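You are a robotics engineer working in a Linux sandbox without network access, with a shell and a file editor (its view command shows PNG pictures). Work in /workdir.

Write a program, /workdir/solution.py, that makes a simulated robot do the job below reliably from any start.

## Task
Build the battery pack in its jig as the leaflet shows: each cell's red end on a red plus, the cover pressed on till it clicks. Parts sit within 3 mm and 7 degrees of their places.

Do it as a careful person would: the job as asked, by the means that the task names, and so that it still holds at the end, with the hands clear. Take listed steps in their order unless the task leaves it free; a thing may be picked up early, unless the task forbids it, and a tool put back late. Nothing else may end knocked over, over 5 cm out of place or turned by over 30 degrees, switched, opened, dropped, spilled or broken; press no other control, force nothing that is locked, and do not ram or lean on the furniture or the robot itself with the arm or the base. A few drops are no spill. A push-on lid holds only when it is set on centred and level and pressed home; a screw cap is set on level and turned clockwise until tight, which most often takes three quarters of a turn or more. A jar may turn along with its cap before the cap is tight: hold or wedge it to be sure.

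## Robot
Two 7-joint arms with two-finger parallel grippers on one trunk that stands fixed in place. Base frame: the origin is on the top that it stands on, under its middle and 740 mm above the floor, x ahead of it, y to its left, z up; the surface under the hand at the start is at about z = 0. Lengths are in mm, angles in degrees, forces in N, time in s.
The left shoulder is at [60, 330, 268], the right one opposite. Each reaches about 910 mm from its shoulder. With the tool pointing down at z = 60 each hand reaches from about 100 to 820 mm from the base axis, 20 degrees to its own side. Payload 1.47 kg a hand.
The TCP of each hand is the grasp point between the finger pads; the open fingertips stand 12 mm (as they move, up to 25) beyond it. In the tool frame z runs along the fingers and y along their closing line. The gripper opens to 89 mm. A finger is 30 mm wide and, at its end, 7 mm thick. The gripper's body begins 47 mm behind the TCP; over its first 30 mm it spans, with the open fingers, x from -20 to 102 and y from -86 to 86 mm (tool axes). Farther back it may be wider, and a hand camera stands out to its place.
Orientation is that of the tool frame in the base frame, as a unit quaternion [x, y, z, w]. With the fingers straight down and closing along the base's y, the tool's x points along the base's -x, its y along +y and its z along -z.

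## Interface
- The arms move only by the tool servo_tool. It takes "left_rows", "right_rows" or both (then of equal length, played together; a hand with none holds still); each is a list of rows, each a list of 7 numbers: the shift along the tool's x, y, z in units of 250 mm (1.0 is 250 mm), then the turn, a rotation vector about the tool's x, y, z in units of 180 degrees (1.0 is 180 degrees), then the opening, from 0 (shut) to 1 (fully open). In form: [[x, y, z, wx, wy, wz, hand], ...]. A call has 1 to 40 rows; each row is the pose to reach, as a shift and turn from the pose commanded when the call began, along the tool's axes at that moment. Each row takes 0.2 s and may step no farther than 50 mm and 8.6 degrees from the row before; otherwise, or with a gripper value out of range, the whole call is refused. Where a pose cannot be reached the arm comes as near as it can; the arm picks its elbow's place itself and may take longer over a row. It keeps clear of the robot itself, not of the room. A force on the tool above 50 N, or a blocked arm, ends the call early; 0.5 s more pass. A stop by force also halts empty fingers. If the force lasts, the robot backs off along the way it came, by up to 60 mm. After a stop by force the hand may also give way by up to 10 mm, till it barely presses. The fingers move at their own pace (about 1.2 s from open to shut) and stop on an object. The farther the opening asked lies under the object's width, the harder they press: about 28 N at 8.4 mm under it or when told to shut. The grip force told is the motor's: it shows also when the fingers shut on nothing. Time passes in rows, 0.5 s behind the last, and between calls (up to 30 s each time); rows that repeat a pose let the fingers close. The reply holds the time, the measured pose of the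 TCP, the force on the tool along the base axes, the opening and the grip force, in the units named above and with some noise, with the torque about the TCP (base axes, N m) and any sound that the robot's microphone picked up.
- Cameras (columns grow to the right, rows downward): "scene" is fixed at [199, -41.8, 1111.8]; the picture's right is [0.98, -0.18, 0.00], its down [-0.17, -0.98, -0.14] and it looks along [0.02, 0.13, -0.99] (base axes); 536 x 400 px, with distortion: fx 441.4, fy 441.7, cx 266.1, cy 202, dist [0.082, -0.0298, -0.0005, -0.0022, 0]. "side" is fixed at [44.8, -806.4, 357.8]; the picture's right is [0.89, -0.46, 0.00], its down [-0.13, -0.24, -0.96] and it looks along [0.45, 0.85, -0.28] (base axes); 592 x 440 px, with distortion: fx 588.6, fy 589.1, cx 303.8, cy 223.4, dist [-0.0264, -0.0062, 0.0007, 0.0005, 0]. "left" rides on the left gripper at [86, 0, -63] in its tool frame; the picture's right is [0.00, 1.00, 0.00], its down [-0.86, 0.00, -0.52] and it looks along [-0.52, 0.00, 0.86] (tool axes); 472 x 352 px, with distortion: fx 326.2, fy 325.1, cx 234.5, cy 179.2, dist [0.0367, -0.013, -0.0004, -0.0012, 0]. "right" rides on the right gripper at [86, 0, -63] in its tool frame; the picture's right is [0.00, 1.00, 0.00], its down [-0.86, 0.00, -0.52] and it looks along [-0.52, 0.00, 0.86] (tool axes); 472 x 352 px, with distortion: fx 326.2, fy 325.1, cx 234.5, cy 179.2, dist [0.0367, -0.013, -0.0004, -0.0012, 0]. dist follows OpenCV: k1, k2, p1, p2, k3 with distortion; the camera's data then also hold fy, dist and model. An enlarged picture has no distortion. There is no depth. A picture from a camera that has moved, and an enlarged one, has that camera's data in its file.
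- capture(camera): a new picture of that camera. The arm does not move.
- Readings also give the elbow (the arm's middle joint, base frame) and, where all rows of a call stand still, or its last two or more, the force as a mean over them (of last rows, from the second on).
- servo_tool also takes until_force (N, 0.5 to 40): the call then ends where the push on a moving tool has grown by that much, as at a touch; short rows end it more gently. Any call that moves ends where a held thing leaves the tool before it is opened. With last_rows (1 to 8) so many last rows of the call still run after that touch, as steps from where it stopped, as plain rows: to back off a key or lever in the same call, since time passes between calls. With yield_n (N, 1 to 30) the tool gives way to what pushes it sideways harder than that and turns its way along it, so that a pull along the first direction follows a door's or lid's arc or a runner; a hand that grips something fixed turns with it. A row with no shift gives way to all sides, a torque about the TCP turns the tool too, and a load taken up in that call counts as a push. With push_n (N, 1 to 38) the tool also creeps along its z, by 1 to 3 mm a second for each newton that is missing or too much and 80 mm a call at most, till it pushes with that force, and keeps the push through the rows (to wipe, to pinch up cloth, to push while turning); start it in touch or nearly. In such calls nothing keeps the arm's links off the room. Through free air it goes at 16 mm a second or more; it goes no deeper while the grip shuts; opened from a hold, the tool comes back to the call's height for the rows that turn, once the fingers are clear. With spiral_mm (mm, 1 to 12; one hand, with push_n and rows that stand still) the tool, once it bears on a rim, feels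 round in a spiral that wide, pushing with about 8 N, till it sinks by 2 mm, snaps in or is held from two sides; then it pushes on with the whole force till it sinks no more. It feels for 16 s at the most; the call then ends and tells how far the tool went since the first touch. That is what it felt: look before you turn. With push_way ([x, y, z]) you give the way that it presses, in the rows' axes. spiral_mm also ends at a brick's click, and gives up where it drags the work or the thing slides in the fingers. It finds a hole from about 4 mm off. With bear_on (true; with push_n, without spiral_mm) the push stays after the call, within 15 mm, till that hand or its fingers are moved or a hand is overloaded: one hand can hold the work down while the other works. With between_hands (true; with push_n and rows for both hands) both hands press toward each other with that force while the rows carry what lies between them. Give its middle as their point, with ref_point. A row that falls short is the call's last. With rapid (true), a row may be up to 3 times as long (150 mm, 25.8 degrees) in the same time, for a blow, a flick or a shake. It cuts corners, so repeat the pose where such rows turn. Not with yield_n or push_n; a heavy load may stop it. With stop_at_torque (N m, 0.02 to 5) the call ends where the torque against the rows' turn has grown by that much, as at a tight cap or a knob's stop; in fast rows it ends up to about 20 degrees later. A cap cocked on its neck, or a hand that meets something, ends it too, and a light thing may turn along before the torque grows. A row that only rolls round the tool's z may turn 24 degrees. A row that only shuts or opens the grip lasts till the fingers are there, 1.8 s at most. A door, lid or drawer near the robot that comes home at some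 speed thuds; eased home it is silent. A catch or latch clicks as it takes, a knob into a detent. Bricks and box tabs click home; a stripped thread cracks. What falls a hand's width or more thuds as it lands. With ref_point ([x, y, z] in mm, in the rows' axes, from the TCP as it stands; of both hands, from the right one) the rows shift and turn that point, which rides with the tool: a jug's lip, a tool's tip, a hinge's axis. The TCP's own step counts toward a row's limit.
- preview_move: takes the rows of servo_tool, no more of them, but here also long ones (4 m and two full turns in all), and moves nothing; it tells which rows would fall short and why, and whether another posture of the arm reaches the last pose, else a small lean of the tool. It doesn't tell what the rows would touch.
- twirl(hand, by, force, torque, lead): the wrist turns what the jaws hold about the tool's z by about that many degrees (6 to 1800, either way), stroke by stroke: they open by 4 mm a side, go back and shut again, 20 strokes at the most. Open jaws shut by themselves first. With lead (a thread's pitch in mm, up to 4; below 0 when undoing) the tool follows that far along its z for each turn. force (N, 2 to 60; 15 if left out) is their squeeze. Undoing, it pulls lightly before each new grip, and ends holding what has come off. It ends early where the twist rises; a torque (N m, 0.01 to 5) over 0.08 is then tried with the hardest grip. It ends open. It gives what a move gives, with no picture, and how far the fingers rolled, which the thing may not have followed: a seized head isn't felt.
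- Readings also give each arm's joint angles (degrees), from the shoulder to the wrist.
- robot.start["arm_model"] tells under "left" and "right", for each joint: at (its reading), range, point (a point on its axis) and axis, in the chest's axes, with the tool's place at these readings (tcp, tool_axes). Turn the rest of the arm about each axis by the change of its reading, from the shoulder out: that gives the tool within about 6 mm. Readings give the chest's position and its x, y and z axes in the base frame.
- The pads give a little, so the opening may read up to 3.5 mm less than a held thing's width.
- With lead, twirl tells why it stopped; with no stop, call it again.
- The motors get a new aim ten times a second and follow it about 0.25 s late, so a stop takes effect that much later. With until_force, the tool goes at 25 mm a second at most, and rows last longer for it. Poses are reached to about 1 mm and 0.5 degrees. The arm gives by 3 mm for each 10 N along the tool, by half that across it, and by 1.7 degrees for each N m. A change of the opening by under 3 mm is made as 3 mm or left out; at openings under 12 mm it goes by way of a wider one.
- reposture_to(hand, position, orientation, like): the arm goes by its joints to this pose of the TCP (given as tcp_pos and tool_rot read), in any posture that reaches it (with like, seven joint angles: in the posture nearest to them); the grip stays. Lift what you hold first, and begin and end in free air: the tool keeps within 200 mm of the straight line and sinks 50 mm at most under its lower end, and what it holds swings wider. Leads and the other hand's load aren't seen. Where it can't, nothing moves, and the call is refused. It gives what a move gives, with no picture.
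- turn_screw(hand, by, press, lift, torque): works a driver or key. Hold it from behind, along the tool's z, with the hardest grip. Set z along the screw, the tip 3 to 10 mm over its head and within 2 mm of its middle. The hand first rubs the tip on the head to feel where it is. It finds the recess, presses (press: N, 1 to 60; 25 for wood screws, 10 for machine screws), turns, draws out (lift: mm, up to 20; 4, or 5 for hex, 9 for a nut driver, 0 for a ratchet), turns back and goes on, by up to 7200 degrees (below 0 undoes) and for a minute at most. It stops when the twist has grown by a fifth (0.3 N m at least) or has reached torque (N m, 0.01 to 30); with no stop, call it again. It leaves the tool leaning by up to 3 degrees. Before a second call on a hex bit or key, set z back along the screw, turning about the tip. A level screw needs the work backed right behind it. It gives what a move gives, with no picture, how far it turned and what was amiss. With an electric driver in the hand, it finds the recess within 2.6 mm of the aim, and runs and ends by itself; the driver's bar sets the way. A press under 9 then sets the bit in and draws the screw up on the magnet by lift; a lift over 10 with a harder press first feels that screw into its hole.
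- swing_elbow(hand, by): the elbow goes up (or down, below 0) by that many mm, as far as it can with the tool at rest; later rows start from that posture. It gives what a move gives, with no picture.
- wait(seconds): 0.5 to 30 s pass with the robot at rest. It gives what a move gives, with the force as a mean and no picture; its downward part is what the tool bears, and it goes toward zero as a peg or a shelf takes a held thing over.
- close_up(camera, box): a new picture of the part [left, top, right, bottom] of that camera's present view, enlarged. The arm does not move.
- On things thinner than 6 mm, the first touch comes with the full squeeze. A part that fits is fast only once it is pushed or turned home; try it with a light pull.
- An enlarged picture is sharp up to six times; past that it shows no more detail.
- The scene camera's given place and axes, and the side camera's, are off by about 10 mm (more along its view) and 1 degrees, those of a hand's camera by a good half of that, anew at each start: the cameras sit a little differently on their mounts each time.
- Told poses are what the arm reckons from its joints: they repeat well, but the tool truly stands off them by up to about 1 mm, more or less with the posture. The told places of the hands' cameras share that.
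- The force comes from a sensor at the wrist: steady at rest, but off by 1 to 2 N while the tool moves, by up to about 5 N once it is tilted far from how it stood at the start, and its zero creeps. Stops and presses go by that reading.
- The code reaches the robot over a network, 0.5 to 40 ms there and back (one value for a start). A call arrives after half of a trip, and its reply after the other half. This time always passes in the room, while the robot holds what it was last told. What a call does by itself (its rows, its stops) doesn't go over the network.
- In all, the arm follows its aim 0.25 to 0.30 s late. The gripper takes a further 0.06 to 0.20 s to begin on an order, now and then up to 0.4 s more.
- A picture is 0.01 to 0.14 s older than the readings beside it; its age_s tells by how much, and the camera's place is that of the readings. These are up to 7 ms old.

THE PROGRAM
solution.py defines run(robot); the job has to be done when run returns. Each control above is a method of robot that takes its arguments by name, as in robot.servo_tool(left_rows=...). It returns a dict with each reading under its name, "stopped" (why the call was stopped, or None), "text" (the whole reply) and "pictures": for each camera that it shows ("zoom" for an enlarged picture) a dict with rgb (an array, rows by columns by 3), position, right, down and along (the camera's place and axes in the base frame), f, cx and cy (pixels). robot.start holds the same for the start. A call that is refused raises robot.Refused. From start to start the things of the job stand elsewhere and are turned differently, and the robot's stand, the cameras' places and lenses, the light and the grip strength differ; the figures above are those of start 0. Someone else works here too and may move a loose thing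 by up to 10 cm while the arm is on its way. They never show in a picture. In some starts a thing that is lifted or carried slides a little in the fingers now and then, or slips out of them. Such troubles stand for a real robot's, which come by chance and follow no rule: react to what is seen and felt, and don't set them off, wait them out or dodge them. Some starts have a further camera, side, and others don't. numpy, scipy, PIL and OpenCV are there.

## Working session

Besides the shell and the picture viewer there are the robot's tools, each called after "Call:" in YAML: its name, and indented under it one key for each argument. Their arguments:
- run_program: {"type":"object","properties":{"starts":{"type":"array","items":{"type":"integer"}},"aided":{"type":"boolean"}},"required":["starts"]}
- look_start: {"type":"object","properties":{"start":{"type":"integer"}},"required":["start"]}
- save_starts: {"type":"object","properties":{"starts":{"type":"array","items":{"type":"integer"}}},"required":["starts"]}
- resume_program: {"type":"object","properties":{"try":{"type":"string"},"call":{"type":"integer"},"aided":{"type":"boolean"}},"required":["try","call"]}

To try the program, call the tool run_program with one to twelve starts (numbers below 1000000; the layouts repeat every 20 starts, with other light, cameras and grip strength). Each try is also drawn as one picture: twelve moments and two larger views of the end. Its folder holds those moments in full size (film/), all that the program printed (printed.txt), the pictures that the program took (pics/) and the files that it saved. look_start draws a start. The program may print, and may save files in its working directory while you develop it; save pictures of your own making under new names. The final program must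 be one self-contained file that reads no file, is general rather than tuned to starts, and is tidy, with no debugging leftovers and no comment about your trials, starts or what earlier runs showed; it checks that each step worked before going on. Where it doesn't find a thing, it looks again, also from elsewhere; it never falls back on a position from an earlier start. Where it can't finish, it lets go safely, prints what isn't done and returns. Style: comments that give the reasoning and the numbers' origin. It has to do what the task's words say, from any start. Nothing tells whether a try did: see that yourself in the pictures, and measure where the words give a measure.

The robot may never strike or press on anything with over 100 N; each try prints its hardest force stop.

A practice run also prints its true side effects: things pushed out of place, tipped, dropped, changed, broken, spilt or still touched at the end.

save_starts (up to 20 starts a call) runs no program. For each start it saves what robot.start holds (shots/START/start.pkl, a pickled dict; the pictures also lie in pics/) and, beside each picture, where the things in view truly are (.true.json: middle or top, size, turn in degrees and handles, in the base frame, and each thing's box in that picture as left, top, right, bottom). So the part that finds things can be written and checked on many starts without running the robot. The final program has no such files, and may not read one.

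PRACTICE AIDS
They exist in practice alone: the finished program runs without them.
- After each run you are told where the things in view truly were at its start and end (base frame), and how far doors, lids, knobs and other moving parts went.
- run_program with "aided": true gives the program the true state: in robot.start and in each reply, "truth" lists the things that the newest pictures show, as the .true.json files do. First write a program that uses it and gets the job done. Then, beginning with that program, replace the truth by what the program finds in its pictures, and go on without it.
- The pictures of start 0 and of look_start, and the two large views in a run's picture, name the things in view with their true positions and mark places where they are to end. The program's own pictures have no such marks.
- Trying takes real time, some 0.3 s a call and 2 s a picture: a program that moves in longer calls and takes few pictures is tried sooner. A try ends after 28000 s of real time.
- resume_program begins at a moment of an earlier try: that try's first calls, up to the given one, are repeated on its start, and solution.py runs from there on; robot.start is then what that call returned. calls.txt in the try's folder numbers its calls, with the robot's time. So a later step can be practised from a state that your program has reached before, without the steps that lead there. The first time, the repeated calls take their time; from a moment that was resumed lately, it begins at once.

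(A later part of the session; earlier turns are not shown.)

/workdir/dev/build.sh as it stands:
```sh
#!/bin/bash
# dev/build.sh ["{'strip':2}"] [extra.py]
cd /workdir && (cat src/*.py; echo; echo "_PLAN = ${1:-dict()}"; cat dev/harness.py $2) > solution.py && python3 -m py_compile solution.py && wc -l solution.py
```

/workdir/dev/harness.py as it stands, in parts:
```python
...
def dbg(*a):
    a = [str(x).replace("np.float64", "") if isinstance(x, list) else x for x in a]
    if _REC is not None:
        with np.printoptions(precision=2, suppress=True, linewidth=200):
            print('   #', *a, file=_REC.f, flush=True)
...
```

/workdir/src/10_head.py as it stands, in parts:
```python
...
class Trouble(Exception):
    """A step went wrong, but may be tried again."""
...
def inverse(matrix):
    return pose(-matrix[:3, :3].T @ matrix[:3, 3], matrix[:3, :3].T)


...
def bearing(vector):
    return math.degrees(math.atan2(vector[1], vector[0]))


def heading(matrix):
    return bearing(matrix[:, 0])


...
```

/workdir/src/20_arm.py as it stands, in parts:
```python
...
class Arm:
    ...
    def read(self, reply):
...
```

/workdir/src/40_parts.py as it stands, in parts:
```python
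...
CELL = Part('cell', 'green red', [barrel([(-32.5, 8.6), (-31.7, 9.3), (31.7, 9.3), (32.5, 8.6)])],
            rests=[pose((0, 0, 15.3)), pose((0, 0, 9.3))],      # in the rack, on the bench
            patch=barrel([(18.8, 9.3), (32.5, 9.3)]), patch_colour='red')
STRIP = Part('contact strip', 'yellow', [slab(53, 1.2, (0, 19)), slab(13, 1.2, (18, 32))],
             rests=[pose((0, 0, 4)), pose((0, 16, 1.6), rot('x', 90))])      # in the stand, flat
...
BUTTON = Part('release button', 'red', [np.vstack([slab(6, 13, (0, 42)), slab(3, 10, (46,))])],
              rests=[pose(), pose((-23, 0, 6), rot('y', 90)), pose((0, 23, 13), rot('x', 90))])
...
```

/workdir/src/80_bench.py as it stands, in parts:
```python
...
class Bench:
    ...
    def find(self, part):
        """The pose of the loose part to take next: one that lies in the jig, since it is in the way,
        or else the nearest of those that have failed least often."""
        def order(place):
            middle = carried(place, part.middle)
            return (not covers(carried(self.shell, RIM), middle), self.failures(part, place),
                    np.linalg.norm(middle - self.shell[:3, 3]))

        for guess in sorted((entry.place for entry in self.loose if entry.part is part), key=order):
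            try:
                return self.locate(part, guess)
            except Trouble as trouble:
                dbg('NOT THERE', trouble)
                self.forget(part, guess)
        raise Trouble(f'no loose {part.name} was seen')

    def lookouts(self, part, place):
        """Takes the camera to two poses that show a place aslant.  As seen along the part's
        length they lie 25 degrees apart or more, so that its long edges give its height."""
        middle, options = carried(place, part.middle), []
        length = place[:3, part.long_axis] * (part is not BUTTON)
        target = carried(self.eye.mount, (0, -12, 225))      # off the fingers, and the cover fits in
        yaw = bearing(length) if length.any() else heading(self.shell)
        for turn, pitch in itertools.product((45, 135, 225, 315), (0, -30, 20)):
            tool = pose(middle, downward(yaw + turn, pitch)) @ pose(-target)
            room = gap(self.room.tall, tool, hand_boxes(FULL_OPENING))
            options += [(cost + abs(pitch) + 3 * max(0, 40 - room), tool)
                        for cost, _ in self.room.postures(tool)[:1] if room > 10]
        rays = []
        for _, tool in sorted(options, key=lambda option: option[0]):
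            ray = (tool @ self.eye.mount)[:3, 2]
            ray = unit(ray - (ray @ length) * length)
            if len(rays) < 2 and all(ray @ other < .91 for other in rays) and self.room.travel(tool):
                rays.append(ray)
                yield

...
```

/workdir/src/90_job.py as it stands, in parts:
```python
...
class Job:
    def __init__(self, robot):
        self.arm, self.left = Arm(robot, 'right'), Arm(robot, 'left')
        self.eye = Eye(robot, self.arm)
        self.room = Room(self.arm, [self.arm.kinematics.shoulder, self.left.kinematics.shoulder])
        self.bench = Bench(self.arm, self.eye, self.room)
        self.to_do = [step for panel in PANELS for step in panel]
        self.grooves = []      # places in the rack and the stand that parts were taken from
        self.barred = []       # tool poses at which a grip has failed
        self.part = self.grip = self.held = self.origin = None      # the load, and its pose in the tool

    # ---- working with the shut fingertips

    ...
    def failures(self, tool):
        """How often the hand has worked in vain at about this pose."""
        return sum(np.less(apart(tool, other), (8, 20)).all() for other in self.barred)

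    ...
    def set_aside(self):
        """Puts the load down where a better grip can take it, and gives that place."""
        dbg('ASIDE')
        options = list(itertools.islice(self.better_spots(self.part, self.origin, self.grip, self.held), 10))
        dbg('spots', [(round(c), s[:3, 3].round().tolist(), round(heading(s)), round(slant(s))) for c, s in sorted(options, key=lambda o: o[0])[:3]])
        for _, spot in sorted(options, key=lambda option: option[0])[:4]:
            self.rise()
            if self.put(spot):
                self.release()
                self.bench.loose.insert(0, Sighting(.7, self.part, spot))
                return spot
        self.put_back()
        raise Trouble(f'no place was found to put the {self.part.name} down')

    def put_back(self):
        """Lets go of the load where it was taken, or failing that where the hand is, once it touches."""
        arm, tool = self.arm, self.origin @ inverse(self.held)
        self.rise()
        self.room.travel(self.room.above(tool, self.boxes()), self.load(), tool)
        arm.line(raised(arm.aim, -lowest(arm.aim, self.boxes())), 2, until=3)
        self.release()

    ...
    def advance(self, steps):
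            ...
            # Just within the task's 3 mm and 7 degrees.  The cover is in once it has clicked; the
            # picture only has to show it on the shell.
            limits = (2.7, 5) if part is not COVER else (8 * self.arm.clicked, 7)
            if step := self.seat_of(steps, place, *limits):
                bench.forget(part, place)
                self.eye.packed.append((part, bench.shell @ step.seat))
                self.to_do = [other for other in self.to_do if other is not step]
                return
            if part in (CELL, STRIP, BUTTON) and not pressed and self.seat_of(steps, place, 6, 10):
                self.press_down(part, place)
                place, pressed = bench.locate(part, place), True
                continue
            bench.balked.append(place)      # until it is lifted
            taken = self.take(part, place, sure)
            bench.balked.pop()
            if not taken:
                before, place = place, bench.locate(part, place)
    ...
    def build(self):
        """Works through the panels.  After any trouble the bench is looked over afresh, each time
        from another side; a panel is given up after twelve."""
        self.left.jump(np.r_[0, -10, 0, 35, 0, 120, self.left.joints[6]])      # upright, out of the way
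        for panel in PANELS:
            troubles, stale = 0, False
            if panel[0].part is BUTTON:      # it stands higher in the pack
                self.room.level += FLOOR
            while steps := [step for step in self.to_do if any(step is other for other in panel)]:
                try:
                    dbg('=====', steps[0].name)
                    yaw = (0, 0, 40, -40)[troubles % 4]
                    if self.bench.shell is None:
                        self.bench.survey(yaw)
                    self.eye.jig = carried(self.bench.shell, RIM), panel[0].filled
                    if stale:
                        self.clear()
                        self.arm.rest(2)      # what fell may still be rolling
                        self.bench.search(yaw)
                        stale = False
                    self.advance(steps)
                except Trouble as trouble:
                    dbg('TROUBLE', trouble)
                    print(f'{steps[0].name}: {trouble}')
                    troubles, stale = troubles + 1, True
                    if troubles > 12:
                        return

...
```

```bash
cd /workdir && cat src/30_pictures.py src/40_parts.py
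```

```text
# ----------------------------------------------------------------------------- pictures

def ramp(value, low, high):
    return np.clip((value - low) / (high - low), 0, 1)


# Colours go by the shares of red, green and blue after balancing on the leaflet's paper,
# so shade does not matter, and by light: brightness as a multiple of the bench's.
# Each ramp lies midway between the thing and its neighbours:
#   bench .285 .33 .385    wood .42 .34 .24    red .60 .21 .19    strip .46 .40 .14
#   cell  .23  .48 .29     board .26 .43 .31   cover .23 .38 .39, in glare .30 .35 .35
COLOURS = {
    'red': lambda r, g, b, light: ramp(r - g, .13, .27),
    'green': lambda r, g, b, light: np.minimum(ramp(g - b, .0, .06), ramp(g - r, .0, .10)),
    'teal': lambda r, g, b, light: np.minimum.reduce(
        [ramp(g, .336, .358), ramp(b - r, .0, .04), ramp(b - g, -.06, -.03)]),
    'yellow': lambda r, g, b, light: np.minimum(ramp(g - b, .13, .21), ramp(r - g, -.08, -.02)),
    'wood': lambda r, g, b, light: np.minimum(ramp(r - b, .06, .12), ramp(r - g, .2, .15)),
    'bench': lambda r, g, b, light: np.minimum(ramp(b - r, .04, .06), ramp(g, .35, .34)),
    'white': lambda r, g, b, light: np.minimum.reduce(
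        [ramp(light, 1.1, 1.4), ramp(r - g, -.035, -.02), ramp(r - b, .12, .09)]),
    'dark': lambda r, g, b, light: ramp(light, .65, .4),
}


class View:
    """A picture of the hand camera, with the tool pose and the opening it was taken at."""

    def __init__(self, picture, eye):
        self.eye, self.rgb = eye, picture['rgb']
        self.tool, self.opening = eye.arm.tool, eye.arm.opening
        self.lens = np.array([[picture['f'], 0, picture['cx']],
                              [0, picture.get('fy', picture['f']), picture['cy']], [0, 0, 1]], float)
        self.distortion = np.array(picture.get('dist', np.zeros(5)), float)
        self.size = np.array(self.rgb.shape[1::-1])
        self.colours, self.layers = {}, {}

    @property
    def camera(self):
        return self.tool @ self.eye.mount

    def project(self, points):
        seen = carried(inverse(self.camera), points)
        x, y = (seen[:, :2] / np.maximum(seen[:, 2:], 1)).T
        k1, k2, p1, p2, _ = self.distortion
        square = np.minimum(x * x + y * y, 1.2)      # the lens model holds only within the picture
        swell = 1 + k1 * square + k2 * square ** 2
        bent = np.c_[x * swell + 2 * p1 * x * y + p2 * (square + 2 * x * x),
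                     y * swell + 2 * p2 * x * y + p1 * (square + 2 * y * y)]
        return bent * self.lens.diagonal()[:2] + self.lens[:2, 2]

    def at_height(self, pixels, height):
        """Where the rays through these pixels meet a level plane."""
        flat = cv2.undistortPoints(np.array(pixels, float).reshape(-1, 1, 2), self.lens, self.distortion)[:, 0]
        camera = self.camera
        rays = np.c_[flat, np.ones(len(flat))] @ camera[:3, :3].T
        return camera[:3, 3] + rays * (height - camera[2, 3]) / rays[:, 2:]

    def scale(self, points):
        """Pixels to the millimetre at these points."""
        return self.lens[0, 0] / np.maximum(carried(inverse(self.camera), points)[:, 2], 1)

    def shows(self, points, margin=3):
        """Which points lie in the picture and not behind a finger."""
        pixels = self.project(points)
        shown = ((pixels > margin) & (pixels < self.size - 1 - margin)).all(axis=1)
        origin = self.eye.mount[:3, 3]
        rays = carried(inverse(self.tool), points) - origin + 1e-9
        for box in finger_boxes(self.opening - .5):
            hits = (np.array(box)[:, None] - origin) / rays
            enter, leave = hits.min(axis=0).max(axis=1), hits.max(axis=0).min(axis=1)
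            shown &= (enter > leave) | (enter > 1)
        return shown

    def colour(self, names):
        """How much each pixel looks like one of the named colours, from 0 to 1."""
        if names not in self.colours:
            rgb = cv2.GaussianBlur(self.rgb.astype(np.float32), (0, 0), 0.7) * self.eye.gains
            total = rgb.sum(axis=2) + 15      # pulls the noisy hue of near black toward grey
            shares = (rgb.transpose(2, 0, 1) + 5) / total
            bench = total[COLOURS['bench'](*shares, 1) > .5]
            level = np.median(bench) if bench.size > total.size / 20 else 300      # usual exposure
            scores = [COLOURS[name](*shares, total / level) for name in names.split()]
            self.colours[names] = np.minimum(sum(scores), 1).astype(np.float32)
        return self.colours[names]

    def sample(self, image, pixels):
        pixels = np.atleast_3d(np.asarray(pixels, np.float32).T).T
        return cv2.remap(image, pixels[..., 0], pixels[..., 1], cv2.INTER_LINEAR, borderMode=cv2.BORDER_REPLICATE)

    def drawn(self, solids):
        """Mask of convex solids given by their corners in the base frame."""
        mask = np.zeros(self.size[::-1], np.uint8)
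        for solid in solids:
            hull = cv2.convexHull(np.int32(np.clip(self.project(solid), -3000, 3000) * 16))
            cv2.fillConvexPoly(mask, hull, 1, shift=4)
        return mask > 0

    def hidden(self):
        """Mask of the fingers and of the leaflets, whose pictures show the parts too."""
        ahead = [wedge[carried(inverse(self.camera), wedge)[:, 2] > 30] for wedge in self.eye.leaflets]
        fingers = [carried(self.tool, corners(*box)) for box in finger_boxes(self.opening)]
        return self.drawn(fingers + [points for points in ahead if len(points)])

    def blobs(self, mask, height):
        """The patches of a mask: each with its middle on a level plane and its area in mm2."""
        _, labels, stats, middles = cv2.connectedComponentsWithStats(mask.astype(np.uint8))
        for label in np.flatnonzero(stats[1:, cv2.CC_STAT_AREA] >= 12) + 1:
            middle = self.at_height(middles[label], height)
            yield labels == label, middle[0], stats[label, cv2.CC_STAT_AREA] / self.scale(middle)[0] ** 2


class Eye:
    """The hand camera: its true place on the tool and its colour balance."""

    def __init__(self, robot, arm):
        self.robot, self.arm = robot, arm
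        picture = robot.start['pictures'][arm.side]
        axes = Rotation.from_matrix(np.array([picture[name] for name in ('right', 'down', 'along')]).T)
        self.told_mount = inverse(arm.tool) @ pose(picture['position'], axes.as_matrix())
        self.mount, self.gains = self.told_mount, np.ones(3, np.float32)
        self.leaflets = []          # as clouds of points
        self.jig = None, 0.0        # the shell's rim, and the height to which it is filled
        self.packed = []            # the parts that are in, each with its pose
        self.whole = View(picture, self)

    def look(self, points=None, margin=8):
        """A picture, enlarged on these points and a margin in mm if they are given."""
        self.arm.rest()      # a picture lags the readings, so the arm has to stand
        if points is None:
            picture = self.robot.capture(camera=self.arm.side)['pictures'][self.arm.side]
        else:
            self.whole.tool = self.arm.tool
            pixels, size = self.whole.project(points), self.whole.size
            rim = margin * self.whole.scale(points).max()
            low, high = np.clip([pixels.min(axis=0) - rim, pixels.max(axis=0) + rim], 0, size)
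            half = size / 2 * max(((high - low) / size).max(), 1 / 6)      # sharp up to six times
            middle = np.clip((low + high) / 2, half, size - half)
            box = [int(edge) for edge in np.r_[middle - half, middle + half]]
            picture = self.robot.close_up(camera=self.arm.side, box=box)['pictures']['zoom']
        return View(picture, self)

    def balance(self, views):
        """The brightest fiftieth of the bench's pictures is the leaflet's white paper."""
        pixels = np.vstack([view.rgb.reshape(-1, 3) for view in views])
        pixels = pixels[pixels.max(axis=1) < 250]
        darkest = pixels.min(axis=1)
        white = np.median(pixels[darkest >= np.percentile(darkest, 98)], axis=0)
        self.gains = np.float32(white.mean() / white)


# -------------------------------------------------------------------------------- parts

def slab(half_x, half_y, heights, radius=0.0, x=0.0):
    """Corners of a level block with rounded upright edges."""
    arc = [(half_x - radius + radius * math.cos(a), half_y - radius + radius * math.sin(a))
           for a in np.linspace(0, math.pi / 2, 4 if radius else 1)]
    return np.array([(x + u * sx, v * sy, z) for u, v in arc for sx in (1, -1) for sy in (1, -1) for z in heights])


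def barrel(rings):
    """Corners of a round body along y, from (y, radius) pairs."""
    return np.array([(radius * math.cos(a), y, radius * math.sin(a))
                     for y, radius in rings for a in np.linspace(0, 2 * math.pi, 32, endpoint=False)])


def lattice(low, high, spacing):
    """Points that fill a box."""
    axes = [np.linspace(a, b, 1 + math.ceil((b - a) / spacing)) for a, b in zip(low, high)]
    return np.stack(np.meshgrid(*axes), axis=-1).reshape(-1, 3)


def filling(solid, spacing):
    """Points that fill a convex solid."""
    points, faces = lattice(*bounds(solid), spacing), ConvexHull(solid).equations
    return np.vstack([solid, points[(points @ faces[:, :3].T + faces[:, 3]).max(axis=1) < .3]])


class Part:
    """A kind of part.  Its solids are convex and make up its outline; the patch, of another
    colour, tells its ends apart; rests are the poses it may lie in, apart from its heading,
    the usual one first."""

    def __init__(self, name, colour, solids, rests, patch=None, patch_colour=None):
        self.name, self.colour, self.solids, self.rests = name, colour, solids, rests
        self.patches, self.patch_colour = [] if patch is None else [patch], patch_colour
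        self.outlined = solids + self.patches * (patch_colour == 'white')      # only white is told sharply
        self.low, self.high = bounds(np.vstack(solids + self.patches))
        self.middle, self.long_axis = (self.low + self.high) / 2, np.argmax(self.high - self.low)
        self.box = corners(self.low, self.high)
        spacing = 3 if min(self.high - self.low) < 30 else 5      # both finer than a fingertip
        self.bulk = np.vstack([filling(solid, spacing) for solid in solids + self.patches])


CELL = Part('cell', 'green red', [barrel([(-32.5, 8.6), (-31.7, 9.3), (31.7, 9.3), (32.5, 8.6)])],
            rests=[pose((0, 0, 15.3)), pose((0, 0, 9.3))],      # in the rack, on the bench
            patch=barrel([(18.8, 9.3), (32.5, 9.3)]), patch_colour='red')
STRIP = Part('contact strip', 'yellow', [slab(53, 1.2, (0, 19)), slab(13, 1.2, (18, 32))],
             rests=[pose((0, 0, 4)), pose((0, 16, 1.6), rot('x', 90))])      # in the stand, flat
BOARD = Part('circuit board', 'green', [slab(61.7, 28, (0, 2))], rests=[pose()],
             patch=slab(15, 17, (2, 13), x=23.5), patch_colour='white')
BUTTON = Part('release button', 'red', [np.vstack([slab(6, 13, (0, 42)), slab(3, 10, (46,))])],
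              rests=[pose(), pose((-23, 0, 6), rot('y', 90)), pose((0, 23, 13), rot('x', 90))])
COVER = Part('cover', 'teal', [np.vstack([slab(76, 43.5, (0, 27), 5), slab(73, 40.5, (30,), 4)]),
                               slab(48, 23.2, (30, 42), x=8)],
             rests=[pose()], patch=slab(8, 15.2, (29.8, 30), x=-60.4), patch_colour='dark red')


def covers(points, point, margin=0):
    """Whether a point lies over or under the solid that these points span."""
    hull = cv2.convexHull(np.float32(points[:, :2]))
    return cv2.pointPolygonTest(hull, (float(point[0]), float(point[1])), True) > -margin


def sunk(part, place, view):
    """The height below which a part is hidden by what it stands in."""
    rim, level = view.eye.jig
    if rim is not None and covers(rim, carried(place, part.middle)):
        return level
    return 14.0 if part is STRIP and slant(place) < 30 else -np.inf      # the rails of the stand


def outline(part, place, view):
    """Points, 2 mm apart, on the visible border of the part's colour, and for each the
    direction in the picture that leads out of it."""
    shapes = part.outlined
    flats = [np.float32(view.project(carried(place, shape))) for shape in shapes]
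    hulls = [cv2.convexHull(flat, returnPoints=False)[:, 0] for flat in flats]
    points, normals = [], []
    for k, (shape, flat, hull) in enumerate(zip(shapes, flats, hulls)):
        inward = k == len(part.solids)
        for a, b in zip(hull, np.roll(hull, -1)):
            count = max(1, round(np.linalg.norm(shape[b] - shape[a]) / 2))
            edge = shape[a] + np.outer((np.arange(count) + .5) / count, shape[b] - shape[a])
            normal = unit(np.array([flat[b, 1] - flat[a, 1], flat[a, 0] - flat[b, 0]]) + 1e-9)
            for point, pixel in zip(edge, view.project(carried(place, edge)) + normal):
                if inward == any(cv2.pointPolygonTest(flats[other][hulls[other]], tuple(pixel), False) > 0
                                 for other in range(len(shapes)) if other != k):
                    points.append(point)
                    normals.append(-normal if inward else normal)
    points, normals = np.array(points), np.array(normals)
    placed = carried(place, points)
    shown = view.shows(placed) & (placed[:, 2] > sunk(part, place, view))
    behind = np.float32(packed_kin(part, view, 0).any(axis=2))      # no border shows against its own colour
    shown &= view.sample(behind, view.project(placed) + 2 * normals)[0] < .5
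    return points[shown], normals[shown]


def edges(part, place, view, reach):
    """Searches across the outline, reach mm either way, for where the part's colour ends.
    Gives the points, their normals, the pixels found and whether an edge was there."""
    points, normals = outline(part, place, view)
    if not len(points):
        return points, normals, normals, np.zeros(0, bool)
    pixels = view.project(carried(place, points))
    scale = view.scale(carried(place, [part.middle]))[0]
    span, width = max(4, round(2 * reach * scale)), max(4, round(1.4 * scale))      # in half pixels
    steps = np.arange(-span - width + .5, span + width) / 2
    profiles = view.sample(view.colour(part.colour), pixels[:, None] + steps[:, None] * normals[:, None])
    sums = np.pad(profiles.cumsum(axis=1), ((0, 0), (1, 0)))
    falls = (2 * sums[:, width:-width] - sums[:, :-2 * width] - sums[:, 2 * width:]) / width
    shifts = np.arange(-span, span + 1)
    best = (falls * (1 - .3 * (shifts / span) ** 2)).argmax(axis=1)
    pixels = pixels + shifts[best][:, None] / 2 * normals
    # Blur carries a hue outward onto dark ground, so the edge is put where the plain
    # colour is midway between its two sides, 3 pixels off.
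    steps = np.arange(-7.5, 8) / 2
    for _ in range(2):
        across = view.sample(np.float32(view.rgb), pixels[:, None] + steps[:, None] * normals[:, None])
        inner, outer = across[:, :3].mean(axis=1, keepdims=True), across[:, -3:].mean(axis=1, keepdims=True)
        share = ((across - outer) * (inner - outer)).sum(axis=2) / (((inner - outer) ** 2).sum(axis=2) + 1)
        pixels = pixels + np.clip((np.clip(share, 0, 1) - .5).sum(axis=1) / 2, -1, 1)[:, None] * normals
    return points, normals, pixels, falls.max(axis=1) > .3


def fit(part, views, guess, spread, frame=None, reaches=(6, 4, 2, 1.2, 1.2)):
    """Moves a part's outline onto its edges in the pictures.  spread says how far the guess
    may be off along and about the axes of frame (the base if none).  Gives the pose and
    the share of the outline that then lies on an edge."""
    frame = pose(carried(guess, part.middle)) if frame is None else frame
    local = inverse(frame) @ guess
    six, spread = np.zeros(6), np.array(spread, float)

    def misses(values, found):
        place = frame @ nudge(values) @ local
        return np.concatenate([((view.project(carried(place, points)) - pixels) * normals).sum(axis=1)
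                               / view.scale(carried(place, points))
                               for view, (points, normals, pixels, _) in zip(views, found)])

    for reach in reaches:
        found = [edges(part, frame @ nudge(six) @ local, view, reach) for view in views]
        there = np.concatenate([entry[3] for entry in found])
        if there.sum() < 6:
            return guess, 0.0
        for _ in range(3):
            miss = misses(six, found)
            slopes = np.array([misses(six + step, found) - miss for step in np.eye(6) * .05]).T / .05
            # An edge is good to about 0.3 mm; neighbouring points err together.
            weights = there / (1 + (miss / (reach / 3)) ** 2) ** 2 / .3 ** 2 / max(1, there.sum() / 40)
            normal = slopes.T @ (slopes * weights[:, None]) + np.diag(spread ** -2)
            six -= np.linalg.solve(normal, slopes.T @ (weights * miss) + six / spread ** 2)
    place = frame @ nudge(six) @ local
    near = max(.4 * reaches[-1], 1 / views[0].scale(carried(place, [part.middle]))[0])
    return place, (there & (abs(misses(six, found)) < near)).mean()


def grown(mask, pixels):
    return cv2.dilate(np.uint8(mask), np.ones((1 + 2 * round(pixels),) * 2)) > 0


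def stencils(part, place, view):
    """Where a picture would show the part's plain colour, its patch, and 4 mm around it."""
    least = (-np.inf, -np.inf, sunk(part, place, view))
    body, patch = (view.drawn([np.maximum(carried(place, shape), least) for shape in shapes])
                   for shapes in (part.solids, part.patches))
    whole = body | patch
    return np.dstack([body & ~patch, patch, grown(whole, 4 * view.scale(carried(place, [part.middle]))[0]) & ~whole])


def packed_kin(part, view, margin):
    """Where the packed parts of this kind show their plain colour and their patch, and margin mm around."""
    if (part, margin) not in view.layers:
        known = np.zeros((*view.size[::-1], 2), bool)
        for place in (place for kind, place in view.eye.packed if kind is part):
            known |= grown(stencils(part, place, view)[..., :2], margin * view.scale(place[None, :3, 3])[0])
        view.layers[part, margin] = known
    return view.layers[part, margin]


def evidence(part, view):
    """How well each pixel suits each of the three stencils.  A hidden one suits half, and so
    does a colour that a packed part of the same kind would show there anyway."""
    if part not in view.layers:
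        own, known = view.colour(part.colour), packed_kin(part, view, 1.5)
        marked = view.colour(part.patch_colour) if part.patches else 0 * own
        layers = np.dstack([own - marked * (part is CELL), marked, 1 - own])      # a cell's colour includes its red
        layers[..., 2] += (layers[..., :2] * known).sum(axis=2)
        layers[..., :2] *= 1 - .45 * known
        layers[view.hidden] = .5
        view.layers[part] = layers
    return view.layers[part]


def likeness(part, place, view):
    """How much a picture looks like the part at this place, up to 1.  A missing patch or more
    of its colour all round makes it something else; what is out of sight counts half."""
    plain, patch, clear = (cv2.mean(evidence(part, view), mask)[k] if mask.any() else .5
                           for k, mask in enumerate(cv2.split(stencils(part, place, view).view(np.uint8))))
    seen = view.shows(carried(place, part.box)).mean()
    return plain * (.3 + .7 * patch if part.patches else 1) * (.3 + .7 * clear) * (.6 + .4 * seen)


def match(part, rest, view, layers, blob, slack):
    """The pose, lying like rest, whose stencils suit a blob best: tried every 10 degrees, with
    its middle up to slack pixels outside the blob."""
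    x, y, width, height = np.add(cv2.boundingRect(np.uint8(blob)), (-slack, -slack, 2 * slack, 2 * slack))
    middle, pixel = carried(rest, part.middle), np.array([x + width // 2, y + height // 2])
    ground, best = view.at_height(pixel, middle[2])[0], (-1, None)
    for yaw in range(0, 360, 10):
        turned = pose(turn=rot('z', yaw)) @ pose(-middle) @ rest
        masks = stencils(part, pose(ground) @ turned, view)
        left, top, across, down = cv2.boundingRect(np.uint8(masks.any(axis=2)))
        if not across:
            continue
        kernel = masks[top:top + down, left:left + across]
        kernel = np.float32(kernel * (1, .5, .7) / (kernel.sum(axis=(0, 1)) + 1))
        corner = np.array([x + left, y + top]) - pixel
        window = cv2.warpAffine(layers, np.c_[np.eye(2), -corner], (width + across - 1, height + down - 1),
                                flags=cv2.INTER_NEAREST, borderValue=(.5, .5, .5))
        _, score, _, (u, v) = cv2.minMaxLoc(cv2.matchTemplate(window, kernel, cv2.TM_CCORR))
        if score > best[0]:
            best = score, pose(view.at_height((x + u, y + v), middle[2])[0]) @ turned
    return best[1]


def sightings(part, view):
    """Poses in which a picture shows this kind of part, each with a score up to 1.  Parts that
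    touch make one blob, so each find is rubbed out and the rest is searched again."""
    layers, sides, found = evidence(part, view).copy(), np.sort(part.high - part.low), []
    mask = cv2.morphologyEx(np.uint8(layers[..., 2] < .5), cv2.MORPH_CLOSE, np.ones((5, 5)))      # labels, discs
    blobs, rim = list(view.blobs(mask, 10)), view.eye.jig[0]
    while blobs:
        blob, middle, area = blobs.pop()
        if not max(120, .25 * sides[0] * sides[1]) < area < 10 * sides[1] * sides[2]:
            continue
        rests, slack = part.rests[:1] if part is CELL else part.rests, 0
        if rim is not None and covers(rim, middle, 10):      # in the shell or on the pack, and only part of it may show
            rests = [raised(rest, height) for rest in rests for height in (7, 26)]
            slack = round(20 * view.scale([middle])[0])
        tries = []
        for rest in rests:
            place, support = fit(part, [view], match(part, rest, view, layers, blob, slack),
                                 (10, 10, .05, .05, .05, 8), reaches=(6, 4, 3, 2))
            tries.append((likeness(part, place, view) * (.7 + .3 * support), place))
        score, place = max(tries, key=lambda entry: entry[0])
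        explained = stencils(part, place, view)[..., :2].any(axis=2)
        if score > .3 and (explained & blob).sum() > .4 * min(explained.sum(), blob.sum()):
            found += tries
            layers[explained] = 0, 0, 1
            blobs += view.blobs(cv2.morphologyEx(np.uint8(blob & ~explained), cv2.MORPH_OPEN, np.ones((5, 5))), 10)
    return found


def levelled(part, place):
    """A cell looks the same however it has rolled: its pose with the x axis level."""
    if part is not CELL:
        return place
    across = unit(np.cross(place[:3, 1], (0, 0, 1)))
    return pose(place[:3, 3], np.c_[across, place[:3, 1], np.cross(across, place[:3, 1])])


def twins(part, place):
    """The poses in which a part looks the same."""
    return [place, place @ pose(turn=rot('z', 180))] if part in (STRIP, BUTTON) else [place]


def alike(part, first, second, distance, angle):
    """Whether two poses of a part agree within a distance and an angle."""
    middle = pose(part.middle)
    return any(np.less(apart(levelled(part, twin) @ middle, second @ middle), (distance, angle)).all()
               for twin in twins(part, first))


def climb(part, views, place):
    """Shifts and tilts a pose in shrinking steps for as long as the pictures look more like it."""
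    middle, best = pose(part.middle), sum(likeness(part, place, view) for view in views)
    steps = np.diag([6, 6, 6, 20, 0 if part is CELL else 20, 20])
    for size in (1, 1, .5, .5, .25):
        for step in np.vstack([steps, -steps]) * size:
            moved = place @ middle @ nudge(step) @ inverse(middle)
            score = sum(likeness(part, moved, view) for view in views)
            if score > best + .002:
                best, place = score, moved
    return levelled(part, place)


def settle(part, views, guess, thorough=False):
    """A part's score and whole pose from pictures of two sides.  It may lie on something, so it
    is first tried at other heights along the line of sight, and if thorough, tilted too."""
    def rated(place, support):
        bottom, rim = min(carried(place, np.vstack(part.solids)), key=lambda point: point[2]), views[0].eye.jig[0]
        floor = FLOOR if rim is not None and covers(rim, bottom) else 0
        possible = ramp(bottom[2] - floor, -14, 0)      # nothing lies under the bench or the floor
        return np.mean([likeness(part, place, view) for view in views]) * (.5 + .5 * support) * possible, place

    middle = pose(part.middle)
    rays = [view.camera[:3, 3] - carried(guess, part.middle) for view in views[:1 + thorough]]
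    heights = (0, -6, 6, -12, 12, -18, 18, 24, 30, 36) if len(views) > 1 else (0,)
    rolls = range(0, 360, 20) if thorough and part is STRIP else (0,)      # a strip may lean at any angle
    tries = (pose(ray / ray[2] * height) @ guess @ middle @ pose(turn=rot('x', roll)) @ inverse(middle)
             for ray in rays for height in heights for roll in rolls)
    place = max(tries, key=lambda place: np.prod([likeness(part, place, view) + .1 for view in views])
                - .002 * abs((place @ middle - guess @ middle)[2, 3]))
    if thorough:
        place = climb(part, views, place)
    spread = (6, 6, 6, 10, .01 if part is CELL else 10, 8)
    place, support = fit(part, views, place, spread, place @ middle, reaches=(8, 6, 4, 3, 2.5, 2.5))
    score, place = rated(levelled(part, place), support)
    centre = carried(place, part.middle)
    for rest in (twin for rest in part.rests for twin in twins(part, rest)):
        # A pose within the fit's scatter of a rest is that rest, unless it then looks worse.
        turn, usual = place[:3, :3] @ rest[:3, :3].T, carried(rest, part.middle)
        if turn[2, 2] > math.cos(math.radians(5)) and abs(centre[2] - usual[2]) < 2.9:
            flat = pose((*centre[:2], usual[2]), rot('z', heading(turn))) @ pose(-usual) @ rest
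            resting = rated(*fit(part, views, flat, (3, 3, .05, .05, .05, 5), reaches=(3, 2.5, 2.5)))
            if resting[0] > score - .06:
                return resting
    return score, place
```

```bash
cd /workdir && cat src/50_jig.py src/60_room.py; cat dev/harness.py; cat dev/s.sh
```

```text
# ---------------------------------------------------------------------------------- jig

# The shell's frame lies on the bench under its middle: x points away from the button's
# pocket, y toward the side with three plus marks.
BAYS = 9.1 + 22.3 * np.arange(-2, 3)
FLOOR = 10.1
MARKS = np.array([(x, y, FLOOR) for x in BAYS for y in (24.2, -24.2)])
PLUSES = MARKS[[0, 3, 4, 7, 8]]
RIM = slab(76, 40, (24.5,))
SHELL_BULK = np.vstack(
    [lattice((-91, -57, 6), (91, 57, 6), 5), lattice((-74, -38, 19.5), (74, 38, 19.5), 4)]        # plate, dividers
    + [lattice((50, 20, 14), (89, 56, 14), 4) * (x, y, 1) for x in (-1, 1) for y in (-1, 1)]      # the jig's corners
    + [lattice((-75, y, z), (75, y, z), 3) * (1, side, 1)                                         # rim and walls
       for y, z in ((38.4, 24.5), (40.5, 24.5), (43.5, 18)) for side in (-1, 1)]
    + [lattice((x, -39, 24.5), (x, 39, 24.5), 3) for x in (-74, 74)]
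    + [lattice((x - 4, y - 4, 30.5), (x + 4, y + 4, 30.5), 4) for x in (-48.8, 67) for y in (-20, 20)]      # posts
    + [[(x, -20.1, 36.8) for x in (-48.8, 67)], lattice((-69, -15, 26.8), (-53, 15, 26.8), 4)])   # pins, pocket

# The rack around one cell and the stand around one strip, from the bench under that part.
HOLDERS = {CELL: np.vstack([lattice((-21, -40, 6), (21, 40, 6), 4), lattice((-11, -28, 9), (11, 28, 9), 4)]),
           STRIP: np.vstack([lattice((-62, -12, 4), (62, 12, 4), 4), lattice((-45, -7.7, 14), (45, 7.7, 14), 4)])}


def find_shell(view):
    """The shell's pose from the zigzag of its five red squares (16 mm wide), or None.
    The leaflet's picture of it has another size and no wood around it."""
    red = cv2.morphologyEx(np.uint8(view.colour('red') > .4), cv2.MORPH_CLOSE, np.ones((5, 5)))
    spots = np.array([middle for _, middle, area in view.blobs(red, FLOOR) if 90 < area < 400])
    for first, last in itertools.permutations(spots, 2):
        if abs(np.linalg.norm(last - first) - (BAYS[4] - BAYS[0])) < 9:
            turn = rot('z', bearing(last - first))
            shell = pose((first + last) / 2 - turn @ PLUSES[2], turn)
            misses = np.linalg.norm(carried(shell, PLUSES)[:, None] - spots, axis=2).min(axis=1)
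            plate = view.project(carried(shell, [(x, y, 7) for x in (-60, -20, 20, 60) for y in (-51, 51)]))
            if misses.max() < 6 and view.sample(view.colour('wood'), plate).mean() > .3:
                return shell
    return None


def find_marks(view):
    """The white plus and minus marks in a picture: their places in the shell and their pixels."""
    shell = find_shell(view)
    if shell is None:
        return []
    rgb = cv2.GaussianBlur(view.rgb.astype(np.float32), (0, 0), 0.7)
    pale = rgb[..., 1:].min(axis=2)      # low on red, on grey and on black
    inside = view.drawn([carried(shell, slab(57, 35, (FLOOR,), x=BAYS[2]))])
    brightest = np.percentile(pale[inside], 99)
    bars = carried(shell, np.vstack([MARKS + (x, y, 0) for x in (-8, 8) for y in (-8, 8)]))
    whole = view.shows(bars).reshape(4, -1).all(axis=0)
    found = []
    for blob, middle, area in view.blobs(pale > .72 * brightest, FLOOR):
        distances = np.linalg.norm(carried(shell, MARKS) - middle, axis=1)
        k = distances.argmin()
        if whole[k] and distances[k] < 10 and 15 < area < 60:      # a minus has 27 mm2, a plus 48
            found.append((MARKS[k], np.argwhere(blob).mean(axis=0)[::-1]))
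    return found


def calibrate(eye, views, shell):
    """Finds the shell and the camera's true mount together, from the marks in several views.
    Gives the shell's pose and the marks' remaining scatter in mm."""
    found = [(view, *map(np.array, zip(*marks))) for view in views if (marks := find_marks(view))]
    if len(found) < 3:
        raise Trouble('too few marks of the shell were seen')

    def misses(values):
        eye.mount = eye.told_mount @ nudge(values[:6])
        place = shell @ pose((*values[6:8], 0), rot('z', values[8]))
        # As angles, in mm at 150 mm, since the arm's own errors grow with the distance.
        gaps = [(view.project(carried(place, marks)) - pixels) / view.lens[0, 0] * 150 for view, marks, pixels in found]
        # The mount is stated to be off by about 6 mm and 0.6 degrees; a mark is good to 0.2 mm.
        return np.r_[np.concatenate(gaps).ravel(), values[:6] / (6, 6, 6, .6, .6, .6) * .2]

    values = least_squares(misses, np.zeros(9), loss='soft_l1', f_scale=.4).x
    scatter = np.sqrt((misses(values)[:-6] ** 2).mean())
    shell = shell @ pose((*values[6:8], 0), rot('z', values[8]))
    dbg('cal', values, [len(e[1]) for e in found], scatter)
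    dbg('per view', np.array([carried(inverse(shell), view.at_height(pixels, FLOOR)).mean(axis=0)[:2] - marks.mean(axis=0)[:2] for view, marks, pixels in found]).round(2).tolist())
    return shell, scatter


# --------------------------------------------------------------------------------- room

def gap(cloud, tool, boxes):
    """Least distance from a cloud of points to boxes that ride on the tool."""
    local = carried(inverse(tool), cloud)
    local = local[np.linalg.norm(local, axis=1) < 320]
    if not len(local):
        return 50.0
    return min(np.linalg.norm(local - np.clip(local, low, high), axis=1).min() for low, high in boxes)


def lowest(tool, boxes):
    return carried(tool, np.vstack([corners(*box) for box in boxes]))[:, 2].min()


class Room:
    """The tall things that the hand has to keep clear of, and moves between them."""

    def __init__(self, arm, shoulders):
        self.arm, self.shoulders = arm, shoulders
        # The right arm's column, the left one with its arm on top, their flanges, and the mast.
        posts = [(*shoulders[0][:2], 55, 280), (*shoulders[1][:2], 55, 600)]
        posts += [(*shoulder[:2], 75, 16) for shoulder in shoulders] + [(x, 0, 35, 280) for x in (-40, 0, 40)]
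        self.body = np.array([(x + radius * math.cos(a), y + radius * math.sin(a), z)
                              for x, y, radius, top in posts for a in np.arange(0, 6.2, .3) for z in range(0, top, 15)])
        self.tall = self.body
        self.covered = np.zeros((0, 3))      # the ground that no picture shows as bare bench
        self.level = BUTTON.high[2] + 6      # moves stay over the highest part on the bench

    def map_ground(self, views):
        """Finds the ground that no picture shows as bench, and gives the leaflets: where some
        picture shows paper on that ground, its straight near edge is a leaflet's foot."""
        cells = np.stack(np.meshgrid(np.arange(150, 900, 5), np.arange(-900, 700, 5), [0]), axis=-1)[:, :, 0]
        ground = cells.reshape(-1, 3)
        paper, bench = np.zeros((2, len(ground)), bool)
        for view in views:
            white = cv2.morphologyEx(np.uint8(view.colour('white') > .5), cv2.MORPH_CLOSE, np.ones((5, 5)))
            sheets = np.zeros(white.shape, bool)
            for blob, middle, area in view.blobs(white, 0):
                if area > 6000 and all(np.linalg.norm((middle - s)[:2]) > 200 for s in self.shoulders):
                    sheets |= blob
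            shown = view.shows(ground)
            u, v = np.round(view.project(ground[shown])).astype(int).T
            paper[shown] |= sheets[v, u]
            bench[shown] |= cv2.erode(view.colour('bench'), np.ones((3, 3)))[v, u] > .8
        stainless = cv2.morphologyEx(np.uint8(~bench).reshape(cells.shape[:2]), cv2.MORPH_OPEN, np.ones((3, 3)))
        self.covered = cells[stainless > 0]
        mask = cv2.morphologyEx(np.uint8(paper & ~bench).reshape(cells.shape[:2]), cv2.MORPH_CLOSE, np.ones((7, 7)))
        count, labels = cv2.connectedComponents(mask)
        leaflets = []
        for label in range(1, count):
            covered = cells[labels == label]
            depths = {yaw: covered @ rot('z', yaw)[:, 0] for yaw in range(-30, 31)}
            yaw = max(depths, key=lambda yaw: (depths[yaw] < depths[yaw].min() + 12).sum())
            foot = covered[depths[yaw] < depths[yaw].min() + 12] @ rot('z', yaw)
            if len(covered) > 400 and np.ptp(foot[:, 1]) > 60:
                # The easel is 195 mm deep and 265 mm high; its sheet leans back by 20 degrees.
                near, left, right = foot[:, 0].min(), foot[:, 1].max(), foot[:, 1].min()
                wedge = np.vstack([lattice((near + .3 * z, right, z), (near + 195, left, z), 14)
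                                   for z in range(0, 281, 14)])
                skin = (wedge[:, 0] < near + .3 * wedge[:, 2] + 1) | np.isin(wedge[:, 1], (left, right))
                leaflets.append(wedge[skin | (wedge[:, 2] == 280)] @ rot('z', yaw).T)
        self.tall = np.vstack([self.body, *leaflets])
        return leaflets

    def postures(self, tool):
        """Unlike postures that reach a pose, with their costs, best first: off the joints'
        limits, in one upright plane (the told pose then errs alike each time), elbow high.
        The wrist is never flipped, since that swings the hand far out."""
        kinematics = self.arm.kinematics

        def cost(joints):
            return (np.maximum(20 - kinematics.margins(joints), 0).sum() * 3 + .2 * abs(joints[2])
                    + .3 * abs(joints[4]) - .2 * kinematics.forward(joints)[1][2]
                    + .05 * abs(joints - self.arm.joints).sum())

        best = []
        for joints in sorted((q for q in kinematics.postures(tool) if abs(q[4]) < 90), key=cost):
            if all(abs(joints - other).max() > 25 for _, other in best):
                best.append((cost(joints), joints))
        return best[:3]

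    def above(self, tool, boxes):
        """The pose over this one at which the hand can travel."""
        return raised(tool, max(0, self.level + 3 - lowest(tool, boxes)))

    def way_clear(self, joints, boxes):
        """Whether the hand stays high and off the tall things along a line in joint space."""
        count = 4 + int(abs(joints - self.arm.joints).max() / 6)
        tools = [self.arm.kinematics.forward(q)[0] for q in np.linspace(self.arm.joints, joints, count)]
        heights = [lowest(tool, boxes) for tool in tools]
        if min(heights) < min(self.level, heights[0] - 1):
            return False
        gaps = [gap(self.tall, tool, boxes) for tool in tools]
        return min(gaps) >= min(20, gaps[0] - 1, gaps[-1] - 1) and gaps[-1] > 3

    def swing(self, joints):
        """Goes to a posture; in three legs where the robot finds the swing too wide for one."""
        if self.arm.held_width and not self.arm.glide(joints):
            return False
        return self.arm.jump(joints) or all(
            self.arm.jump(leg) for leg in np.linspace(self.arm.joints, joints, 4)[1:])

    def travel(self, goal, load=(), onward=None):
        """Takes the tool to a pose, as low as the way allows, and in a posture from which it
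        can go straight on to onward.  load holds the boxes of what is carried."""
        arm = self.arm
        boxes = hand_boxes(arm.opening) + list(load)
        dead_ends = []
        for lift in (0, 15, 40, 100, 200):
            rise = goal[2, 3] + lift - arm.aim[2, 3]
            for _, joints in self.postures(raised(goal, lift)):
                if any(abs(joints - other).max() < 25 for other in dead_ends):
                    continue
                if lift and rise > 5 and not self.way_clear(joints, boxes):
                    arm.line(raised(arm.aim, rise))
                    rise = 0
                if self.way_clear(joints, boxes) and self.swing(joints):
                    if (not lift or arm.can_reach(goal) and arm.line(goal)) and (
                            onward is None or arm.can_reach(onward)):
                        return True
                    dead_ends.append(joints)
                    if len(dead_ends) == 2:
                        return False
        return False


# ===== development harness (not part of the final program) =====
import pickle as _pk, time as _tm
class _Rec:
    def __init__(s, robot):
        s.fits = []; s._r = robot; s.start = robot.start; s.Refused = robot.Refused; s.log = [('start', {}, robot.start)]; s.f = open('calls.log', 'w')
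    t = 0; due = None; carry = None
    def inject(s, fn, k):
        job = _JOB[-1]; arm = job.arm; rows = k['right_rows']
        if not arm.held_width or not _PLAN: return fn(**k)
        if s.carry is not job.origin:
            s.carry = job.origin; n = job.part.name.split()[-1]; s.due = None
            if _PLAN.get(n, 0) > 0 and _RNG.random() < _PLAN.get('p', .7):
                _PLAN[n] -= 1; s.due = s.t + _RNG.uniform(.6, 11)
        if s.due is None or s.t + .2 * len(rows) + .7 < s.due or 'push_n' in k: return fn(**k)
        i = int(np.clip((s.due - s.t) / .2, 0, len(rows) - 1)); s.due = None
        wide = (arm.held_width + 5) / 89
        new = rows[:i] + [r[:6] + [wide] for r in (rows[i:] + rows[-1:] * 3)[:3]]
        fn(right_rows=new[:40]); r = fn(right_rows=[[0] * 6 + [rows[0][6]]]); r['text'] += ' left the tool'
        print('   # INJECTED', file=s.f); return r
    def __getattr__(s, name):
        fn = getattr(s._r, name)
        def call(**k):
            try:
                r = s.inject(fn, k) if name == 'servo_tool' and 'right_rows' in k else fn(**k)
                s.t = r.get('time', s.t)
            except s.Refused as e:
                s.log.append((name, k, str(e))); print(len(s.log)-1, name, 'REFUSED', e, {a: np.round(b, 1).tolist() for a, b in k.items() if a in ('position', 'like')}, file=s.f, flush=True); raise
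            s.log.append((name, k, r))
            opt = {a: b for a, b in k.items() if not a.endswith('rows') and a not in ('hand', 'position', 'orientation', 'like', 'camera')}
            if 'right_tcp_pos' in r:
                extra = {a: b for a, b in r.items() if not a.startswith(('left', 'right_', 'chest', 'right joints')) and a not in ('stopped', 'text', 'time', 'truth', 'pictures')}
                print(len(s.log)-1, name[:5], opt or '', 't', r['time'], r['right_tcp_pos'], 'f', r['right_force'], 'w', r['right_gripper_width'], r['right_gripper_force'], 'q', np.round(r['right_joint angles']).astype(int).tolist(), (r['stopped'] or '')[:150], extra or '', file=s.f, flush=True)
            else:
                print(len(s.log)-1, name[:7], opt or '', r['text'][:220] if name == 'preview_move' else '', file=s.f, flush=True)
            return r
        return call
_REC = None
_JOB = []; _init = Job.__init__
def _keep(self, robot): _init(self, robot); _JOB.append(self)
Job.__init__ = _keep
_take = Job.take; _STATES = {}
def _take2(self, part, place, sure):
    b = self.bench
    _STATES[len(_REC.log) - 1] = dict(part=part.name, place=place, shell=b.shell, loose=[(s, p.name, q) for s, p, q in b.loose], holders=b.holders, tall=self.room.tall, covered=self.room.covered, packed=[(p.name, q) for p, q in self.eye.packed], grooves=[(p.name, q) for p, q in self.grooves], barred=list(self.barred), joints=self.arm.joints)
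    return _take(self, part, place, sure)
Job.take = _take2
def dbg(*a):
    a = [str(x).replace("np.float64", "") if isinstance(x, list) else x for x in a]
    if _REC is not None:
        with np.printoptions(precision=2, suppress=True, linewidth=200):
            print('   #', *a, file=_REC.f, flush=True)
_run = run
def run(robot):
    global _REC, _RNG
    _RNG = np.random.default_rng(int(abs(robot.start['right_tcp_pos'][0]) * 1000 + _PLAN.get('seed', 0)))
    _REC = _Rec(robot)
    import contextlib, traceback
    try:
        with contextlib.redirect_stdout(open('said.txt', 'w')) as out:
            _run(_REC); out.flush()
        print(open('said.txt').read().split('\n')[-2][:80])
    except Exception as e:
        traceback.print_exc(file=_REC.f); _REC.f.flush(); print('CRASH', repr(e)[:90])
    finally:
        _pk.dump(_REC.log, open('log.pkl', 'wb')); _pk.dump(_REC.fits, open('fits.pkl', 'wb')); _pk.dump(_STATES, open('states.pkl', 'wb'))
def show(part, place, view, tag, *more, guess=None):
    im = np.ascontiguousarray(view.rgb[..., ::-1]).copy()
    pts, nrm, pix, ok = edges(part, place, view, 1.2)
    if len(pts):
        for p, q, o in zip(view.project(carried(place, pts)), pix, ok):
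            cv2.circle(im, tuple(np.int32(p * 16)), 20, (255, 255, 255) if o and np.linalg.norm(p - q) < max(1, .5 * view.scale(carried(place, [part.middle]))[0]) else (255, 0, 255), -1, cv2.LINE_AA, 4)
    n = len(_REC.log) - 1
    _REC.fits.append((n, tag, part.name, place, view.tool, guess, view.eye.mount, view.eye.jig, [(k.name, p) for k, p in view.eye.packed], view.eye.gains))
    cv2.putText(im, f'{n} {tag} {more[0]:.2f}', (4, 14), 0, .5, (255, 255, 255), 1, cv2.LINE_AA)
    cv2.imwrite(f'fit{n:04d}_{len(_REC.fits):03d}_{tag}.png', im)
    tr = [r for _, _, r in _REC.log if isinstance(r, dict) and r.get('truth')]
    err = ''
    if tr:
        c = carried(place, part.middle)
        ts = [t for t in tr[-1]['truth'] if part.name.split()[-1] in t['name']]
        if ts:
            t = min(ts, key=lambda t: np.linalg.norm(c - t['centre']))
            err = f"truth err {(c - t['centre']).round(1)} yaw {wrap(heading(place) - t['yaw']):.1f} tilt {t['tilt']}"
    dbg(tag, part.name, *[np.round(m, 2) for m in more], err)
def brief(entries):
    return ' '.join(f"[{s.part.name.split()[-1]} {s.score:.2f} {carried(s.place, s.part.middle).round().astype(int).tolist()} {heading(s.place):.0f} {slant(s.place):.0f}]" for s in entries)
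#!/bin/bash
/workdir/dev/sum.sh $1 | sed -E 's/NOT THERE[^|(]*/NT /g; s/the (contact |circuit |release )?(cell|strip|board|button|cover) //g; s/The pack is built.*/OK/; s/the fingers did not close on[^|(]*/NOCLOSE /g; s/had to be dragged[^|(]*/dragged /g' | cut -c1-${W:-700}
```

```bash
cd /workdir && cp -r src src_v20 && python3 - <<'E'
import re
p='src/90_job.py'; s=open(p).read()
s=s.replace("if part in (CELL, STRIP, BUTTON) and not pressed","if part in (STRIP, BUTTON) and not pressed")
s=s.replace('''        self.put_back()
        raise Trouble(f'no place was found''','''        self.barred.append(self.origin @ inverse(self.held))
        self.put_back()
        raise Trouble(f'no place was found''')
s=s.replace('''                except Trouble as trouble:
                    dbg('TROUBLE', trouble)''','''                except self.mishaps as trouble:
                    dbg('TROUBLE', repr(trouble))''')
s=s.replace('''        except Trouble as trouble:
            print(trouble)''','''        except self.mishaps as trouble:
            print(trouble)''')
s=s.replace('''      # the load, and its pose in the tool
''','''      # the load, and its pose in the tool
        self.mishaps = Trouble, robot.Refused, ValueError, cv2.error      # the last two: a picture that makes no sense
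''')
open(p,'w').write(s)
p='src/80_bench.py'; s=open(p).read()
s=s.replace('''                dbg('NOT THERE', trouble)
''','''                dbg('NOT THERE', trouble)
                self.balked.append(guess)
''')
s=s.replace('''        yaw = bearing(length) if length.any() else heading(self.shell)
''','''        yaw = bearing(length) if length.any() else heading(self.shell)
        yaw += (0, 20, -20)[self.failures(part, place) % 3]      # where it has failed, from other sides
''')
open(p,'w').write(s)
E
dev/build.sh; cat dev/sum.sh; cat dev/log.sh; ls runs 2>/dev/null | tail -3; ls
```

```text
1760 solution.py
#!/bin/bash
# short account of runs: dev/sum.sh 012
for d in /workdir/runs/$1*; do echo "== $(basename $d): $(tail -1 $d/printed.txt 2>/dev/null | cut -c1-60)"
awk '/# =====/{name=$NF; if($0~/bay/) name="c" $NF} /INJECTED/{inj=1} /TROUBLE|NOT THERE/{l=$0; sub(/^ *# (TROUBLE )?/,"",l); if(l~/slipped/) l=(inj?"inj":"SLIP"); inj=0; printf " | %s %s: %s", last, name, substr(l,1,48)} /# PRESS/{printf " (%s PRESS)", last} /# DRAG/{printf " (%s DRAG)", last} /# grip [12]/{printf " (%s g%s w%s %d)", last,$3,$4,$7} /lowered/{ if ($0 !~ /\(0, 0\)/) n[name]++ } /^[0-9]/{last=$1} END{printf "\n  extra:"; for(k in n) printf " %s %s", k, n[k]; print ""}' $d/calls.log; done
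#!/bin/bash
# dev/log.sh 014_start3 [from] [to]: condensed debug lines
awk -v a=${2:-0} -v b=${3:-99999} '/^[0-9]/{n=$1} /^ *#/{ if(n>=a && n<=b){ l=$0; sub(/^ *# /,"",l); print n, l}}' /workdir/runs/$1/calls.log | grep -v "cal \|per view" | sed -E 's/contact |circuit |release //; s/truth err/E/; s/(\.[0-9]{2})[0-9]+/\1/g; s/ +/ /g; s/\[ /[/g; s/ \]/]/g' | cut -c1-${W:-150} | awk '!s[$0]++'
020_start27
020_start30
020_start39
__pycache__
dev
pics
runs
shots
solution.py
src
src_v20
start0
```

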